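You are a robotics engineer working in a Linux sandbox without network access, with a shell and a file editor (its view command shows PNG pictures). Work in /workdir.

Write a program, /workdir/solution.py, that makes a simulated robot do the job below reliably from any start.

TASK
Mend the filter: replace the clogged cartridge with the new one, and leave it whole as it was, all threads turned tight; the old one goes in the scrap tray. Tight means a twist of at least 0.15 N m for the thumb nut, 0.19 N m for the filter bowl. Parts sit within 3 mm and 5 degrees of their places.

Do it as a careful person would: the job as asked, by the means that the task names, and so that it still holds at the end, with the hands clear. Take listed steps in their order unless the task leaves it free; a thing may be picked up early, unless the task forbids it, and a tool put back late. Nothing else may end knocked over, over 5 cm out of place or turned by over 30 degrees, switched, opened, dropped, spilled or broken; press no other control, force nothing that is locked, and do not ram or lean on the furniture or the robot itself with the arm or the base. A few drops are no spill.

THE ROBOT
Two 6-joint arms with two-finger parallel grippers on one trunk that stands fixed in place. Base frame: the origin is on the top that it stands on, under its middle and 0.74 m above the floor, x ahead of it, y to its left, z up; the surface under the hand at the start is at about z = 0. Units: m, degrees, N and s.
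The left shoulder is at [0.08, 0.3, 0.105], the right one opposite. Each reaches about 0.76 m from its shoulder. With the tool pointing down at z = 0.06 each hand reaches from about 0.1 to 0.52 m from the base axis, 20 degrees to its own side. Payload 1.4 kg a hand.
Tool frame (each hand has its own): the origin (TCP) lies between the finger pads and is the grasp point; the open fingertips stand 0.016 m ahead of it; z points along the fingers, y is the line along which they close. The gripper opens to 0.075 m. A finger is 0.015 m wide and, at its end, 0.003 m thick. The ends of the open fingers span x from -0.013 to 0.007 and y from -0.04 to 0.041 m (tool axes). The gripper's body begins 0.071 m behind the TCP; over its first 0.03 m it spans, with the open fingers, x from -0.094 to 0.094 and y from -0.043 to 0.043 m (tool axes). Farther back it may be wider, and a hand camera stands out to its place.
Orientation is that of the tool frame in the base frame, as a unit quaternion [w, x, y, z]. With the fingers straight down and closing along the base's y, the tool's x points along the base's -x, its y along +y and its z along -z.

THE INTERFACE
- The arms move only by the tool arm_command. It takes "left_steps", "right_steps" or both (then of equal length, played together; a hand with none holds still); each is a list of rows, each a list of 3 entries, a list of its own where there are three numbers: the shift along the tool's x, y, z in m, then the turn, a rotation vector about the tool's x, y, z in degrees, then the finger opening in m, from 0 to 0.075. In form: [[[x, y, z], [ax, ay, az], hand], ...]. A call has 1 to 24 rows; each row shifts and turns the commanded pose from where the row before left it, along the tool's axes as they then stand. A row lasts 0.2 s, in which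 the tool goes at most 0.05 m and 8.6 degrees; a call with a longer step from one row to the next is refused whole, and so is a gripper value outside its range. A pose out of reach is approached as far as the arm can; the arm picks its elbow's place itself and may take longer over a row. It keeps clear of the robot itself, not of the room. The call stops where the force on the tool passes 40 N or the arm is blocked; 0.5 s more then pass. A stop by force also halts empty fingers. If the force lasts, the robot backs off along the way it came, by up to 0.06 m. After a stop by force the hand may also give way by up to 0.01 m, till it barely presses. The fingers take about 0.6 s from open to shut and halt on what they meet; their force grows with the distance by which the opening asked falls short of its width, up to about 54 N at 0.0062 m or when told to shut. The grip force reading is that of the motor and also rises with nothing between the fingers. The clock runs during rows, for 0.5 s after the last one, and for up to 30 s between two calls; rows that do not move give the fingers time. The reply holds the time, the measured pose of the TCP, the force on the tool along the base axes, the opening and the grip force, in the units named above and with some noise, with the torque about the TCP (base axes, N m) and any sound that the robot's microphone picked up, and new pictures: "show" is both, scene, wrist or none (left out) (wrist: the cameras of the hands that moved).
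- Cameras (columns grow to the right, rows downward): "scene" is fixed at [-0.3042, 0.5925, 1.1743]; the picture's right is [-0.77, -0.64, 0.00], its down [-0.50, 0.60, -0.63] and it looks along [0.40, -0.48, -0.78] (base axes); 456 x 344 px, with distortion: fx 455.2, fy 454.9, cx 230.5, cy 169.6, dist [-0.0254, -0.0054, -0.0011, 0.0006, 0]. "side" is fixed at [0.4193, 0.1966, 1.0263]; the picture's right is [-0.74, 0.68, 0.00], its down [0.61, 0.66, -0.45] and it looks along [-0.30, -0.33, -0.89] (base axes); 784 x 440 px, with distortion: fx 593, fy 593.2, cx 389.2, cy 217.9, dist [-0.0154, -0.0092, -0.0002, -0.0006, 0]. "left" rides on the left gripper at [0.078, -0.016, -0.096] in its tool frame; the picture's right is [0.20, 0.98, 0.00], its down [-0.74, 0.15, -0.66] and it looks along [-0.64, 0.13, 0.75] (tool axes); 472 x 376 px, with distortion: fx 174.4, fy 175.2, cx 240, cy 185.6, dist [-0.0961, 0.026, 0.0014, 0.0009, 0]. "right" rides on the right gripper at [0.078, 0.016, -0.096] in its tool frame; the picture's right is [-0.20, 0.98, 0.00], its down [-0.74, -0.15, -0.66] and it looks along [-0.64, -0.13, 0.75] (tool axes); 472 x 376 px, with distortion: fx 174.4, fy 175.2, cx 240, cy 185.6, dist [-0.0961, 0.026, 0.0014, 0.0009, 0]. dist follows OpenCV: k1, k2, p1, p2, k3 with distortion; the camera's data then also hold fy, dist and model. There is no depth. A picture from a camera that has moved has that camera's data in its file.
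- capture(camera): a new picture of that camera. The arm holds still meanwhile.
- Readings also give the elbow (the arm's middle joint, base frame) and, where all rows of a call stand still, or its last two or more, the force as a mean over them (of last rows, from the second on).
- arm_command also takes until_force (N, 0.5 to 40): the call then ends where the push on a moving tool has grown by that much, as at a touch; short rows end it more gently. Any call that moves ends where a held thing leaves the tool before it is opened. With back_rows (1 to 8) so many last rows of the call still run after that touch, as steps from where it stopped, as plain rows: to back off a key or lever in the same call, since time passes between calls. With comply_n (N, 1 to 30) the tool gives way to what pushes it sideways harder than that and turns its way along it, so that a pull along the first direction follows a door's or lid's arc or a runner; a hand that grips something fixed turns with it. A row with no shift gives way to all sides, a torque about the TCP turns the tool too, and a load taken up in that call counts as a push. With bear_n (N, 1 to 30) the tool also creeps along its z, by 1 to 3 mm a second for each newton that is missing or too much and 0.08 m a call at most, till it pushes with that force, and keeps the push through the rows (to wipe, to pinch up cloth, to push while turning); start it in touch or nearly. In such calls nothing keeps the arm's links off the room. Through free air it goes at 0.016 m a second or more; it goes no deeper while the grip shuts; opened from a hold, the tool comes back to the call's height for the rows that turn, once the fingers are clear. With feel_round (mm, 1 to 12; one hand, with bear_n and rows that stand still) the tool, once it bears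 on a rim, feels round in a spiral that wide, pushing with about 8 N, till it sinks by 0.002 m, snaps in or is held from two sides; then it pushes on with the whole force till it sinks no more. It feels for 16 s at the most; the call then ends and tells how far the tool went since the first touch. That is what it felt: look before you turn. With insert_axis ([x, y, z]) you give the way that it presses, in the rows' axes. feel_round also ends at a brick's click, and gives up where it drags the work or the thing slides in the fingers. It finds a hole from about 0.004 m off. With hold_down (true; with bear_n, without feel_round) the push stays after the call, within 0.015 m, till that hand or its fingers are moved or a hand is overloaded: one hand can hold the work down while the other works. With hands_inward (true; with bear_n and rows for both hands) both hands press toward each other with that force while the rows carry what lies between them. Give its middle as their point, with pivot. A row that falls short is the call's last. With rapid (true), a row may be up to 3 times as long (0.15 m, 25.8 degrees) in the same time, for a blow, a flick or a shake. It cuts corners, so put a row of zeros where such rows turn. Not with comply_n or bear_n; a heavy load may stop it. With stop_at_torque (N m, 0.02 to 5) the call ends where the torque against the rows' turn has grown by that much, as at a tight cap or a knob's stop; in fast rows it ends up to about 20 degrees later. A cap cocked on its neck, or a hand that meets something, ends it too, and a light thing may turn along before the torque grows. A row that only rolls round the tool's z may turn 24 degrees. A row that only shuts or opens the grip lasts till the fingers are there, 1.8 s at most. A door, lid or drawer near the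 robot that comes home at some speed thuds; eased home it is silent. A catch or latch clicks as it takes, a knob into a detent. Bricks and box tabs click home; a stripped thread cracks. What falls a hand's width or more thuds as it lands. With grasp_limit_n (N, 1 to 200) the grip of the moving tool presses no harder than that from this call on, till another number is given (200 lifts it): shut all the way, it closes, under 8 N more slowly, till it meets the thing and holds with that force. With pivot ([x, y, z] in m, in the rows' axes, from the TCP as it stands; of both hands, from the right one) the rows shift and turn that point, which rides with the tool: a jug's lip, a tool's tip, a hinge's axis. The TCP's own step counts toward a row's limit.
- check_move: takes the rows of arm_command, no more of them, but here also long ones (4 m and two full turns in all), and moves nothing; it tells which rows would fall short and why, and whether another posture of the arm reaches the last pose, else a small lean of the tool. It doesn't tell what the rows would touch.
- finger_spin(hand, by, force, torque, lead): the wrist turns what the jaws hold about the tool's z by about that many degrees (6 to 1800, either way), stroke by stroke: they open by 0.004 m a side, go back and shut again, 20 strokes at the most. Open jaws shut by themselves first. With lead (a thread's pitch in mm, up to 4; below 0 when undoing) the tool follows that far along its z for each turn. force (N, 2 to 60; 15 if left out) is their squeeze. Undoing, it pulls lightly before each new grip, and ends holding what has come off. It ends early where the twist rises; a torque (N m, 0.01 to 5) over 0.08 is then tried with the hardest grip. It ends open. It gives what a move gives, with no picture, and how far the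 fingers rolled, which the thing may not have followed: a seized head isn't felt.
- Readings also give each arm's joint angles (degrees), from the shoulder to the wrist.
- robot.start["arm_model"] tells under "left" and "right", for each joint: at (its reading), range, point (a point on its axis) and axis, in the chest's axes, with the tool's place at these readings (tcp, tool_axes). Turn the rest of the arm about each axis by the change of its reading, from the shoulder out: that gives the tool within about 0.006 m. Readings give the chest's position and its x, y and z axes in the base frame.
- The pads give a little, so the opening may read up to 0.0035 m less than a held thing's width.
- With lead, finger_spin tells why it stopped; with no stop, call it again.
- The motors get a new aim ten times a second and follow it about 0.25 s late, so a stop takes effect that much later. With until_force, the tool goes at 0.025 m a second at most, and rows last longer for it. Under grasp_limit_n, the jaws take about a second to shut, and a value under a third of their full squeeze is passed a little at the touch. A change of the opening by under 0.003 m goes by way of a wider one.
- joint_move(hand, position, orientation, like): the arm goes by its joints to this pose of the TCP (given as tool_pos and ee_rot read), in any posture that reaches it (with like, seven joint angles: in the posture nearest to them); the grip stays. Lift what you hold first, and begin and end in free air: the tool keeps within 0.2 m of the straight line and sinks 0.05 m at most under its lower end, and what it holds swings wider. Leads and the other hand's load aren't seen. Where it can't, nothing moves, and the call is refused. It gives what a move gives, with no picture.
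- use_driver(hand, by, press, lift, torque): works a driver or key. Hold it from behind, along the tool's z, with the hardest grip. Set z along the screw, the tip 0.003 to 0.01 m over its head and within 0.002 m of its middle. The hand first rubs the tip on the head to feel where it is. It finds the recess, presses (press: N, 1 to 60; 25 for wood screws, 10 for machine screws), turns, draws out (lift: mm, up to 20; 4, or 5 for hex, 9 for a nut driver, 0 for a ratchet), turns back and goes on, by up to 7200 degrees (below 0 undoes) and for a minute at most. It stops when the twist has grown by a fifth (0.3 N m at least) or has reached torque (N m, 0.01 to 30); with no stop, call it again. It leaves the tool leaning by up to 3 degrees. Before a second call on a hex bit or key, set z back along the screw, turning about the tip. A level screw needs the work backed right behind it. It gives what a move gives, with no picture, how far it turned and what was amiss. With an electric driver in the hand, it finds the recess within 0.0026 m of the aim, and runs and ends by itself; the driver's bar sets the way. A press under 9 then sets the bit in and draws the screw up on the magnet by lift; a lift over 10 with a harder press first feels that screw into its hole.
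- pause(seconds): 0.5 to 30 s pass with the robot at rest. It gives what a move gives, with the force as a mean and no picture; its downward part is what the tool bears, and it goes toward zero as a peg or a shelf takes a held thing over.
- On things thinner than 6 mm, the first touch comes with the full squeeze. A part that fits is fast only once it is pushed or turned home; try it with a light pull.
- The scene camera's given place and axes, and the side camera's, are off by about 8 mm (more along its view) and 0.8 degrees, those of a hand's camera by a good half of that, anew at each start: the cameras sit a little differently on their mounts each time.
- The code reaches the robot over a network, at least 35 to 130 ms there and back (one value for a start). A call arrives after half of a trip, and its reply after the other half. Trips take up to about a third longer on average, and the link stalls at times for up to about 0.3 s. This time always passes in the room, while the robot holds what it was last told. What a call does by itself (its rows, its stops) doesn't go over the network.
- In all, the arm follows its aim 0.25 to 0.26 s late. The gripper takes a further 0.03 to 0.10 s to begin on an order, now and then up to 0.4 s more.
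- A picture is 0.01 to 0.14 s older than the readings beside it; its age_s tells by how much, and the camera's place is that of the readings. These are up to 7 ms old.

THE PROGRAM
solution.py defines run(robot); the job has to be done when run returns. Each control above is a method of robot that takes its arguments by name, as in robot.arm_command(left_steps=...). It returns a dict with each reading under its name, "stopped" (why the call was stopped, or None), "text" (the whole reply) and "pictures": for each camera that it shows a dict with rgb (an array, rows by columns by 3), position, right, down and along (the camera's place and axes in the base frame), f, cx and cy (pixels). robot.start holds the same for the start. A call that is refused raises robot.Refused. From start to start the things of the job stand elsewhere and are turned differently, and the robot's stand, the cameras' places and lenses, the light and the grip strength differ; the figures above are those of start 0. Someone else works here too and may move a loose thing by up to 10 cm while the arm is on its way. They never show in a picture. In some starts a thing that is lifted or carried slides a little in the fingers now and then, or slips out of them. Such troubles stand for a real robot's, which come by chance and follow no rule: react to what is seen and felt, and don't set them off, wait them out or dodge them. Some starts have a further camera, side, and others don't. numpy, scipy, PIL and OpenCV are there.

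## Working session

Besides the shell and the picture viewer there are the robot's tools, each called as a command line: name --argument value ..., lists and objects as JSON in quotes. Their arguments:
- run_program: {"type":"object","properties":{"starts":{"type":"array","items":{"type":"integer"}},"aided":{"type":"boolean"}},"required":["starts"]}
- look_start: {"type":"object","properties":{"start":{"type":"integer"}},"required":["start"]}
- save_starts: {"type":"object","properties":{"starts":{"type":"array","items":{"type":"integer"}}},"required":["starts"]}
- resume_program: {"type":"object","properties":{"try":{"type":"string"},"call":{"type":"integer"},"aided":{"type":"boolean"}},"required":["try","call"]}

Start 0 reads:
clock: 0.0
left_tool_pos: [0.399, 0.2961, 0.1126]
left_ee_rot: [-0.007, 0.0, 1.0, -0.003]
left_contact_force: [-0.4, 0.4, 0.3]
left_ft_torque: [-0.05, -0.01, -0.03]
left_opening: 0.0749
left_grip_force: 0.0
left_joint angles: [0.4, 25.7, 0.0, 76.0, 79.1, 89.7, 0.4]
left_elbow: [0.1941, 0.2991, 0.343]
right_tool_pos: [0.3984, -0.2965, 0.1198]
right_ee_rot: [-0.014, -0.001, 1.0, 0.003]
right_contact_force: [0.0, 0.5, -0.9]
right_ft_torque: [0.0, -0.01, -0.05]
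right_opening: 0.0749
right_grip_force: 0.0
right_joint angles: [0.4, 26.4, 0.0, 73.4, 81.8, 89.6, 0.3]
right_elbow: [0.197, -0.299, 0.3409]
chest position: [0.0, 0.0, 0.1048]
chest axes: [[1.0, 0.0, 0.0], [0.0, 1.0, 0.0], [0.0, 0.0, 1.0]]
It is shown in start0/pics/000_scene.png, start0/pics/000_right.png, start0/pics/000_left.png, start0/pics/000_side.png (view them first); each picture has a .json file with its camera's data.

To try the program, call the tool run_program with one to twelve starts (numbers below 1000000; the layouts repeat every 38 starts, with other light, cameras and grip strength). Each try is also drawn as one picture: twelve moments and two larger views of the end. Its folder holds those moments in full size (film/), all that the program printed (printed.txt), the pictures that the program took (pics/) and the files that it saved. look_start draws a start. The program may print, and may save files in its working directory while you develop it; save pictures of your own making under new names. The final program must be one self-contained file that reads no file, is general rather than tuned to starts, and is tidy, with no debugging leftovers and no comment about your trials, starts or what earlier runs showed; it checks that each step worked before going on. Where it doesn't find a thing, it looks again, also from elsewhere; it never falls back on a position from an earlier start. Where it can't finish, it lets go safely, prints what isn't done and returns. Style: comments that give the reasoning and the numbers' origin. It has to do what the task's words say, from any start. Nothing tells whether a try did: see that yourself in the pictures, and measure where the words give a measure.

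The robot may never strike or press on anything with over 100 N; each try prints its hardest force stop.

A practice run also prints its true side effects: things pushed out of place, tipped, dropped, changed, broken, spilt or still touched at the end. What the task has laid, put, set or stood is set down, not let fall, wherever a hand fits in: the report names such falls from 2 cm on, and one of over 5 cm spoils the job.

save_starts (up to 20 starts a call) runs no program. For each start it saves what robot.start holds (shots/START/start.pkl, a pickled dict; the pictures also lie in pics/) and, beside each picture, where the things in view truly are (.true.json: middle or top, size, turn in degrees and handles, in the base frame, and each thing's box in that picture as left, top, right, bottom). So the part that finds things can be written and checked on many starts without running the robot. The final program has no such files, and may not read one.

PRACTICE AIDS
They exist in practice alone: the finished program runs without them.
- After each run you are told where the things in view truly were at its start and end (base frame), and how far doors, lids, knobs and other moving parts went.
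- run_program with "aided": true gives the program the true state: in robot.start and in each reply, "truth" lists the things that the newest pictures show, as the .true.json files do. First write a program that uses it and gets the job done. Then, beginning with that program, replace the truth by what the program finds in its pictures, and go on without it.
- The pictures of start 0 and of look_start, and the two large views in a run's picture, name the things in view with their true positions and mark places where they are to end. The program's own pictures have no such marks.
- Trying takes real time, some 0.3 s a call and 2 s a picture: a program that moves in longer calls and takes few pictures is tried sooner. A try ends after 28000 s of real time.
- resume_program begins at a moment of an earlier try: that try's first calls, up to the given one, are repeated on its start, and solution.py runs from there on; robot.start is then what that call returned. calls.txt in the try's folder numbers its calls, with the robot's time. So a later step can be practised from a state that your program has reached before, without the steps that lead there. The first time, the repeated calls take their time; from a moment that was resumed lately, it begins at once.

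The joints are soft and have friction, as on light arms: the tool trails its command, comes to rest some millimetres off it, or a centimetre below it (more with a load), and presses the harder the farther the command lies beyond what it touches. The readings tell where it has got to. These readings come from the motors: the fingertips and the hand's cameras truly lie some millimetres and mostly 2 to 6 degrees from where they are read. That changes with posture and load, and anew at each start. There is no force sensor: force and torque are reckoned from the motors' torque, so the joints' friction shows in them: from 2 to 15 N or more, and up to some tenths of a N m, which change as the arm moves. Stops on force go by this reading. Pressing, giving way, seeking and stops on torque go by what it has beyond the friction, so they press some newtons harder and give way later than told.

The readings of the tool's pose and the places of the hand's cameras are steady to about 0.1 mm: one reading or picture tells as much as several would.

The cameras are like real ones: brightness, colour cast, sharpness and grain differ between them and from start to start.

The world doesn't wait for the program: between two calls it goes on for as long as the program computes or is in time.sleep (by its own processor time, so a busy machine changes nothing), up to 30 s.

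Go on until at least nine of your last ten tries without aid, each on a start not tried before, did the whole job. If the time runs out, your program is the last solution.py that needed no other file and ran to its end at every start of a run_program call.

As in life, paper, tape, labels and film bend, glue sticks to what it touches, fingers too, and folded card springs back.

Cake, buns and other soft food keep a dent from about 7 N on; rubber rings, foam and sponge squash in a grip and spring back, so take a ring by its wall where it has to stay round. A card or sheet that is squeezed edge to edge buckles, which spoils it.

```bash
cd /workdir; ls -laR . | head -50; cat start0/pics/*.json; nproc; free -g
```

```text
.:
total 16
drwxr-xr-x  4 agent agent 4096 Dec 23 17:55 .
drwxr-xr-x 22 root  root  4096 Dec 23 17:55 ..
drwxr-xr-x  2 agent agent 4096 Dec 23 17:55 pics
drwxr-xr-x  3 agent agent 4096 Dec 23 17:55 start0

./pics:
total 8
drwxr-xr-x 2 agent agent 4096 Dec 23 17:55 .
drwxr-xr-x 4 agent agent 4096 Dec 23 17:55 ..

./start0:
total 12
drwxr-xr-x 3 agent agent 4096 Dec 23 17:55 .
drwxr-xr-x 4 agent agent 4096 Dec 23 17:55 ..
drwxr-xr-x 2 agent agent 4096 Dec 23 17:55 pics

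./start0/pics:
total 1116
drwxr-xr-x 2 agent agent   4096 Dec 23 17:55 .
drwxr-xr-x 3 agent agent   4096 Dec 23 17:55 ..
-rw-r--r-- 1 agent agent    272 Jan  1  1970 000_left.json
-rw-r--r-- 1 agent agent 188182 Jan  1  1970 000_left.png
-rw-r--r-- 1 agent agent    277 Jan  1  1970 000_right.json
-rw-r--r-- 1 agent agent 267250 Jan  1  1970 000_right.png
-rw-r--r-- 1 agent agent    279 Jan  1  1970 000_scene.json
-rw-r--r-- 1 agent agent 214606 Jan  1  1970 000_scene.png
-rw-r--r-- 1 agent agent    278 Jan  1  1970 000_side.json
-rw-r--r-- 1 agent agent 442218 Jan  1  1970 000_side.png
{"position": [0.3221, 0.2814, 0.2097], "right": [-0.204, 0.979, -0.0019], "down": [0.7483, 0.1571, 0.6445], "along": [0.6313, 0.13, -0.7646], "f": 174.4, "cx": 240.0, "cy": 185.6, "fy": 175.2, "dist": [-0.0961, 0.026, 0.0014, 0.0009, 0], "model": "radial", "age_s": 0.051}{"position": [0.3225, -0.2805, 0.2186], "right": [0.2009, 0.9796, 0.0006], "down": [0.7576, -0.1557, 0.6338], "along": [0.6211, -0.1269, -0.7735], "f": 174.4, "cx": 240.0, "cy": 185.6, "fy": 175.2, "dist": [-0.0961, 0.026, 0.0014, 0.0009, 0], "model": "radial", "age_s": 0.037}{"position": [-0.3042, 0.5925, 1.1743], "right": [-0.7697, -0.6384, 0.0], "down": [-0.498, 0.6004, -0.6257], "along": [0.3995, -0.4816, -0.7801], "f": 455.2, "cx": 230.5, "cy": 169.6, "fy": 454.9, "dist": [-0.0254, -0.0054, -0.0011, 0.0006, 0], "model": "radial", "age_s": 0.047}{"position": [0.4193, 0.1966, 1.0263], "right": [-0.7354, 0.6776, 0.0], "down": [0.606, 0.6577, -0.4474], "along": [-0.3032, -0.3291, -0.8943], "f": 593.0, "cx": 389.2, "cy": 217.9, "fy": 593.2, "dist": [-0.0154, -0.0092, -0.0002, -0.0006, 0], "model": "radial", "age_s": 0.041}2
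               total        used        free      shared  buff/cache   available
Mem:               3           0           3           0           0           3
Swap:              0           0           0
```

View /workdir/start0/pics/000_scene.png

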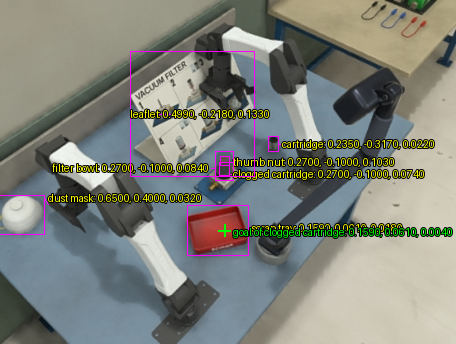

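View /workdir/start0/pics/000_side.png

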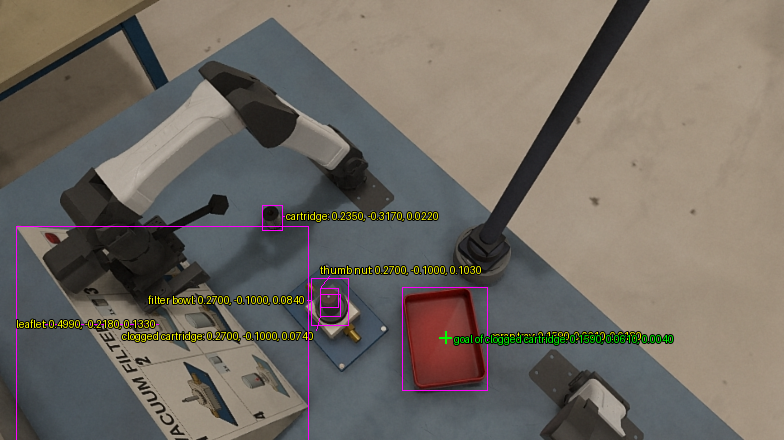

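View /workdir/start0/pics/000_left.png

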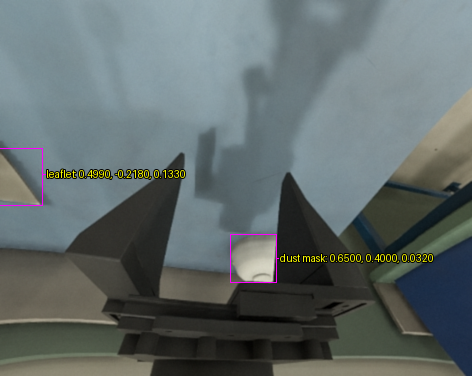

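View /workdir/start0/pics/000_right.png

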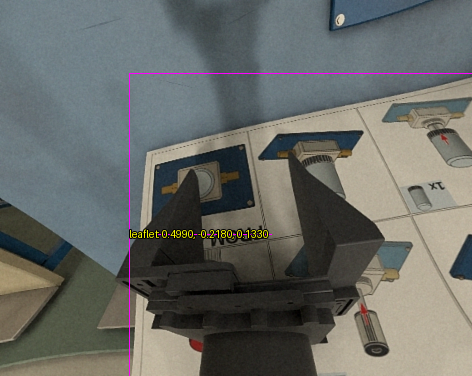

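save_starts --starts '[0,1,2,3,4,5,6,7,8,9,10,11,12,13,14,15,16,17,18,19]'

```text
shots/0: start.pkl, pics/000_scene.true.json, pics/000_right.true.json, pics/000_left.true.json, pics/000_side.true.json
shots/1: start.pkl, pics/000_scene.true.json, pics/000_right.true.json, pics/000_left.true.json, pics/000_side.true.json
shots/2: start.pkl, pics/000_scene.true.json, pics/000_right.true.json, pics/000_left.true.json, pics/000_side.true.json
shots/3: start.pkl, pics/000_scene.true.json, pics/000_right.true.json, pics/000_left.true.json, pics/000_side.true.json
shots/4: start.pkl, pics/000_scene.true.json, pics/000_right.true.json, pics/000_left.true.json, pics/000_side.true.json
shots/5: start.pkl, pics/000_scene.true.json, pics/000_right.true.json, pics/000_left.true.json, pics/000_side.true.json
shots/6: start.pkl, pics/000_scene.true.json, pics/000_right.true.json, pics/000_left.true.json, pics/000_side.true.json
shots/7: start.pkl, pics/000_scene.true.json, pics/000_right.true.json, pics/000_left.true.json, pics/000_side.true.json
shots/8: start.pkl, pics/000_scene.true.json, pics/000_right.true.json, pics/000_left.true.json, pics/000_side.true.json
shots/9: start.pkl, pics/000_scene.true.json, pics/000_right.true.json, pics/000_left.true.json, pics/000_side.true.json
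shots/10: start.pkl, pics/000_scene.true.json, pics/000_right.true.json, pics/000_left.true.json, pics/000_side.true.json
shots/11: start.pkl, pics/000_scene.true.json, pics/000_right.true.json, pics/000_left.true.json, pics/000_side.true.json
shots/12: start.pkl, pics/000_scene.true.json, pics/000_right.true.json, pics/000_left.true.json, pics/000_side.true.json
shots/13: start.pkl, pics/000_scene.true.json, pics/000_right.true.json, pics/000_left.true.json, pics/000_side.true.json
shots/14: start.pkl, pics/000_scene.true.json, pics/000_right.true.json, pics/000_left.true.json, pics/000_side.true.json
shots/15: start.pkl, pics/000_scene.true.json, pics/000_right.true.json, pics/000_left.true.json, pics/000_side.true.json
shots/16: start.pkl, pics/000_scene.true.json, pics/000_right.true.json, pics/000_left.true.json, pics/000_side.true.json
shots/17: start.pkl, pics/000_scene.true.json, pics/000_right.true.json, pics/000_left.true.json, pics/000_side.true.json
shots/18: start.pkl, pics/000_scene.true.json, pics/000_right.true.json, pics/000_left.true.json, pics/000_side.true.json
shots/19: start.pkl, pics/000_scene.true.json, pics/000_right.true.json, pics/000_left.true.json, pics/000_side.true.json
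```

save_starts --starts '[20,21,22,23,24,25,26,27,28,29,30,31,32,33,34,35,36,37]'

```text
shots/20: start.pkl, pics/000_scene.true.json, pics/000_right.true.json, pics/000_left.true.json, pics/000_side.true.json
shots/21: start.pkl, pics/000_scene.true.json, pics/000_right.true.json, pics/000_left.true.json, pics/000_side.true.json
shots/22: start.pkl, pics/000_scene.true.json, pics/000_right.true.json, pics/000_left.true.json, pics/000_side.true.json
shots/23: start.pkl, pics/000_scene.true.json, pics/000_right.true.json, pics/000_left.true.json, pics/000_side.true.json
shots/24: start.pkl, pics/000_scene.true.json, pics/000_right.true.json, pics/000_left.true.json, pics/000_side.true.json
shots/25: start.pkl, pics/000_scene.true.json, pics/000_right.true.json, pics/000_left.true.json, pics/000_side.true.json
shots/26: start.pkl, pics/000_scene.true.json, pics/000_right.true.json, pics/000_left.true.json, pics/000_side.true.json
shots/27: start.pkl, pics/000_scene.true.json, pics/000_right.true.json, pics/000_left.true.json, pics/000_side.true.json
shots/28: start.pkl, pics/000_scene.true.json, pics/000_right.true.json, pics/000_left.true.json, pics/000_side.true.json
shots/29: start.pkl, pics/000_scene.true.json, pics/000_right.true.json, pics/000_left.true.json, pics/000_side.true.json
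shots/30: start.pkl, pics/000_scene.true.json, pics/000_right.true.json, pics/000_left.true.json, pics/000_side.true.json
shots/31: start.pkl, pics/000_scene.true.json, pics/000_right.true.json, pics/000_left.true.json, pics/000_side.true.json
shots/32: start.pkl, pics/000_scene.true.json, pics/000_right.true.json, pics/000_left.true.json, pics/000_side.true.json
shots/33: start.pkl, pics/000_scene.true.json, pics/000_right.true.json, pics/000_left.true.json, pics/000_side.true.json
shots/34: start.pkl, pics/000_scene.true.json, pics/000_right.true.json, pics/000_left.true.json, pics/000_side.true.json
shots/35: start.pkl, pics/000_scene.true.json, pics/000_right.true.json, pics/000_left.true.json, pics/000_side.true.json
shots/36: start.pkl, pics/000_scene.true.json, pics/000_right.true.json, pics/000_left.true.json, pics/000_side.true.json
shots/37: start.pkl, pics/000_scene.true.json, pics/000_right.true.json, pics/000_left.true.json, pics/000_side.true.json
```

```bash
cd /workdir; ls -R shots/0; cat shots/0/pics/000_scene.true.json; echo; cat shots/0/pics/000_side.true.json; python3 -c "
import pickle,pprint
d=pickle.load(open('shots/0/start.pkl','rb'))
for k,v in d.items():
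    if k=='pictures':
        for c,p in v.items(): print(c,{a:(b if a!='rgb' else b.shape) for a,b in p.items()})
    else: print(k, v)
"; python3 -V; pip list 2>/dev/null
```

```text
shots/0:
pics
start.pkl

shots/0/pics:
000_left.json
000_left.png
000_left.true.json
000_right.json
000_right.png
000_right.true.json
000_scene.json
000_scene.png
000_scene.true.json
000_side.json
000_side.png
000_side.true.json
{"time_s": 0.0, "things": [{"name": "cartridge", "centre": [0.235, -0.317, 0.022], "size": [0.03, 0.03, 0.044], "yaw": 94.0, "tilt": 0, "foot_top_z": [0.0, 0.044], "box": [268, 136, 278, 151]}, {"name": "thumb nut", "centre": [0.27, -0.1, 0.103], "size": [0.027, 0.027, 0.014], "yaw": -90.0, "tilt": 0, "foot_top_z": [0.096, 0.11], "box": [220, 156, 229, 165]}, {"name": "filter bowl", "centre": [0.27, -0.1, 0.084], "size": [0.055, 0.055, 0.084], "yaw": -90.0, "tilt": 0, "foot_top_z": [0.042, 0.126], "box": [215, 151, 233, 180]}, {"name": "clogged cartridge", "centre": [0.27, -0.1, 0.074], "size": [0.03, 0.03, 0.044], "yaw": -90.0, "tilt": 0, "foot_top_z": [0.052, 0.096], "box": [219, 162, 229, 175]}, {"name": "scrap", "top": [0.159, 0.061, 0.004], "size": [0.154, 0.114], "yaw": -125.0}, {"name": "leaflet", "centre": [0.499, -0.218, 0.133], "size": [0.42, 0.193, 0.265], "yaw": -90.0, "tilt": 0, "foot_top_z": [0.0, 0.265], "box": [130, 51, 254, 176]}, {"name": "dust mask", "centre": [0.65, 0.4, 0.032], "size": [0.122, 0.116, 0.063], "yaw": -70.0, "tilt": 0, "foot_top_z": [0.0, 0.063], "box": [-3, 195, 44, 234]}, {"name": "scrap tray", "centre": [0.159, 0.061, 0.018], "size": [0.16, 0.12, 0.035], "yaw": -125.0, "tilt": 0, "foot_top_z": [0.0, 0.035], "box": [187, 205, 248, 255]}]}
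{"time_s": 0.0, "things": [{"name": "cartridge", "centre": [0.235, -0.317, 0.022], "size": [0.03, 0.03, 0.044], "yaw": 94.0, "tilt": 0, "foot_top_z": [0.0, 0.044], "box": [262, 205, 282, 230]}, {"name": "thumb nut", "centre": [0.27, -0.1, 0.103], "size": [0.027, 0.027, 0.014], "yaw": -90.0, "tilt": 0, "foot_top_z": [0.096, 0.11], "box": [320, 288, 338, 307]}, {"name": "filter bowl", "centre": [0.27, -0.1, 0.084], "size": [0.055, 0.055, 0.084], "yaw": -90.0, "tilt": 0, "foot_top_z": [0.042, 0.126], "box": [311, 278, 348, 325]}, {"name": "clogged cartridge", "centre": [0.27, -0.1, 0.074], "size": [0.03, 0.03, 0.044], "yaw": -90.0, "tilt": 0, "foot_top_z": [0.052, 0.096], "box": [320, 294, 340, 316]}, {"name": "scrap", "top": [0.159, 0.061, 0.004], "size": [0.154, 0.114], "yaw": -125.0}, {"name": "leaflet", "centre": [0.499, -0.218, 0.133], "size": [0.42, 0.193, 0.265], "yaw": -90.0, "tilt": 0, "foot_top_z": [0.0, 0.265], "box": [16, 226, 308, 446]}, {"name": "dust mask", "centre": [0.65, 0.4, 0.032], "size": [0.122, 0.116, 0.063], "yaw": -70.0, "tilt": 0, "foot_top_z": [0.0, 0.063]}, {"name": "scrap tray", "centre": [0.159, 0.061, 0.018], "size": [0.16, 0.12, 0.035], "yaw": -125.0, "tilt": 0, "foot_top_z": [0.0, 0.035], "box": [402, 287, 487, 390]}]}stopped None
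text clock: 0.0
left_tool_pos: [0.399, 0.2961, 0.1126]
left_ee_rot: [-0.007, 0.0, 1.0, -0.003]
left_contact_force: [-0.4, 0.4, 0.3]
left_ft_torque: [-0.05, -0.01, -0.03]
left_opening: 0.0749
left_grip_force: 0.0
left_joint angles: [0.4, 25.7, 0.0, 76.0, 79.1, 89.7, 0.4]
left_elbow: [0.1941, 0.2991, 0.343]
right_tool_pos: [0.3984, -0.2965, 0.1198]
right_ee_rot: [-0.014, -0.001, 1.0, 0.003]
right_contact_force: [0.0, 0.5, -0.9]
right_ft_torque: [0.0, -0.01, -0.05]
right_opening: 0.0749
right_grip_force: 0.0
right_joint angles: [0.4, 26.4, 0.0, 73.4, 81.8, 89.6, 0.3]
right_elbow: [0.197, -0.299, 0.3409]
chest position: [0.0, 0.0, 0.1048]
chest axes: [[1.0, 0.0, 0.0], [0.0, 1.0, 0.0], [0.0, 0.0, 1.0]]
clock 0.0
left_tool_pos [0.399, 0.2961, 0.1126]
left_ee_rot [-0.007, 0.0, 1.0, -0.003]
left_contact_force [-0.4, 0.4, 0.3]
left_ft_torque [-0.05, -0.01, -0.03]
left_opening 0.0749
left_grip_force 0.0
left_joint angles [0.4, 25.7, 0.0, 76.0, 79.1, 89.7, 0.4]
left_elbow [0.1941, 0.2991, 0.343]
right_tool_pos [0.3984, -0.2965, 0.1198]
right_ee_rot [-0.014, -0.001, 1.0, 0.003]
right_contact_force [0.0, 0.5, -0.9]
right_ft_torque [0.0, -0.01, -0.05]
right_opening 0.0749
right_grip_force 0.0
right_joint angles [0.4, 26.4, 0.0, 73.4, 81.8, 89.6, 0.3]
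right_elbow [0.197, -0.299, 0.3409]
chest position [0.0, 0.0, 0.1048]
chest axes [[1.0, 0.0, 0.0], [0.0, 1.0, 0.0], [0.0, 0.0, 1.0]]
scene {'position': array([-0.3042,  0.5925,  1.1743]), 'right': array([-0.7697, -0.6384,  0.    ]), 'down': array([-0.498 ,  0.6004, -0.6257]), 'along': array([ 0.3995, -0.4816, -0.7801]), 'f': 455.2, 'cx': 230.5, 'cy': 169.6, 'fy': 454.9, 'dist': array([-0.0254, -0.0054, -0.0011,  0.0006,  0.    ]), 'model': 'radial', 'age_s': 0.047, 'rgb': (344, 456, 3)}
right {'position': array([ 0.3225, -0.2805,  0.2186]), 'right': array([2.009e-01, 9.796e-01, 6.000e-04]), 'down': array([ 0.7576, -0.1557,  0.6338]), 'along': array([ 0.6211, -0.1269, -0.7735]), 'f': 174.4, 'cx': 240.0, 'cy': 185.6, 'fy': 175.2, 'dist': array([-0.0961,  0.026 ,  0.0014,  0.0009,  0.    ]), 'model': 'radial', 'age_s': 0.037, 'rgb': (376, 472, 3)}
left {'position': array([0.3221, 0.2814, 0.2097]), 'right': array([-0.204 ,  0.979 , -0.0019]), 'down': array([0.7483, 0.1571, 0.6445]), 'along': array([ 0.6313,  0.13  , -0.7646]), 'f': 174.4, 'cx': 240.0, 'cy': 185.6, 'fy': 175.2, 'dist': array([-0.0961,  0.026 ,  0.0014,  0.0009,  0.    ]), 'model': 'radial', 'age_s': 0.051, 'rgb': (376, 472, 3)}
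side {'position': array([0.4193, 0.1966, 1.0263]), 'right': array([-0.7354,  0.6776,  0.    ]), 'down': array([ 0.606 ,  0.6577, -0.4474]), 'along': array([-0.3032, -0.3291, -0.8943]), 'f': 593.0, 'cx': 389.2, 'cy': 217.9, 'fy': 593.2, 'dist': array([-0.0154, -0.0092, -0.0002, -0.0006,  0.    ]), 'model': 'radial', 'age_s': 0.041, 'rgb': (440, 784, 3)}
arm_model {'left': {'at': [0.39, 25.67, 0.0, 75.99, 79.15, 89.68, 0.42], 'range': [[-148.0, 173.0], [-88.0, 118.0], [0.0, 0.0], [2.0, 175.0], [-88.0, 88.0], [2.0, 178.0], [-118.0, 118.0]], 'point': [[0.06, 0.3, -0.0409], [0.08, 0.2998, 0.0], [0.08, 0.2998, 0.0], [0.1943, 0.2991, 0.238], [0.4464, 0.2973, 0.2473], [0.4849, 0.2971, 0.1727], [0.4449, 0.2972, 0.138]], 'axis': [[0.0, 0.0, -1.0], [0.0068, 1.0, 0.0], [0.0, 0.0, 0.0], [0.0068, 1.0, 0.0], [0.0068, 1.0, 0.0], [0.9999, -0.0068, -0.014], [0.014, 0.0055, 0.9999]], 'slides': [False, False, False, False, False, False, False], 'tcp': [0.3991, 0.2964, 0.0076], 'tool_axes': [[-0.9999, -0.0005, 0.014], [-0.0006, 1.0, -0.0055], [-0.014, -0.0055, -0.9999]]}, 'right': {'at': [0.39, 26.42, 0.0, 73.41, 81.75, 89.64, 0.3], 'range': [[-148.0, 173.0], [-88.0, 118.0], [0.0, 0.0], [2.0, 175.0], [-88.0, 88.0], [2.0, 178.0], [-118.0, 118.0]], 'point': [[0.06, -0.3, -0.0409], [0.08, -0.2998, 0.0], [0.08, -0.2998, 0.0], [0.1975, -0.299, 0.2365], [0.4491, -0.2973, 0.2537], [0.4866, -0.2971, 0.1786], [0.4461, -0.2971, 0.1444]], 'axis': [[0.0, 0.0, 1.0], [-0.0069, 1.0, 0.0], [0.0, 0.0, 0.0], [-0.0069, 1.0, 0.0], [-0.0069, 1.0, 0.0], [-0.9996, -0.0069, 0.0277], [-0.0278, 0.0061, -0.9996]], 'slides': [False, False, False, False, False, False, False], 'tcp': [0.3985, -0.2964, 0.0147], 'tool_axes': [[-0.9996, -0.0016, 0.0278], [-0.0015, 1.0, 0.0061], [-0.0278, 0.0061, -0.9996]]}}
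Python 3.13.15
```

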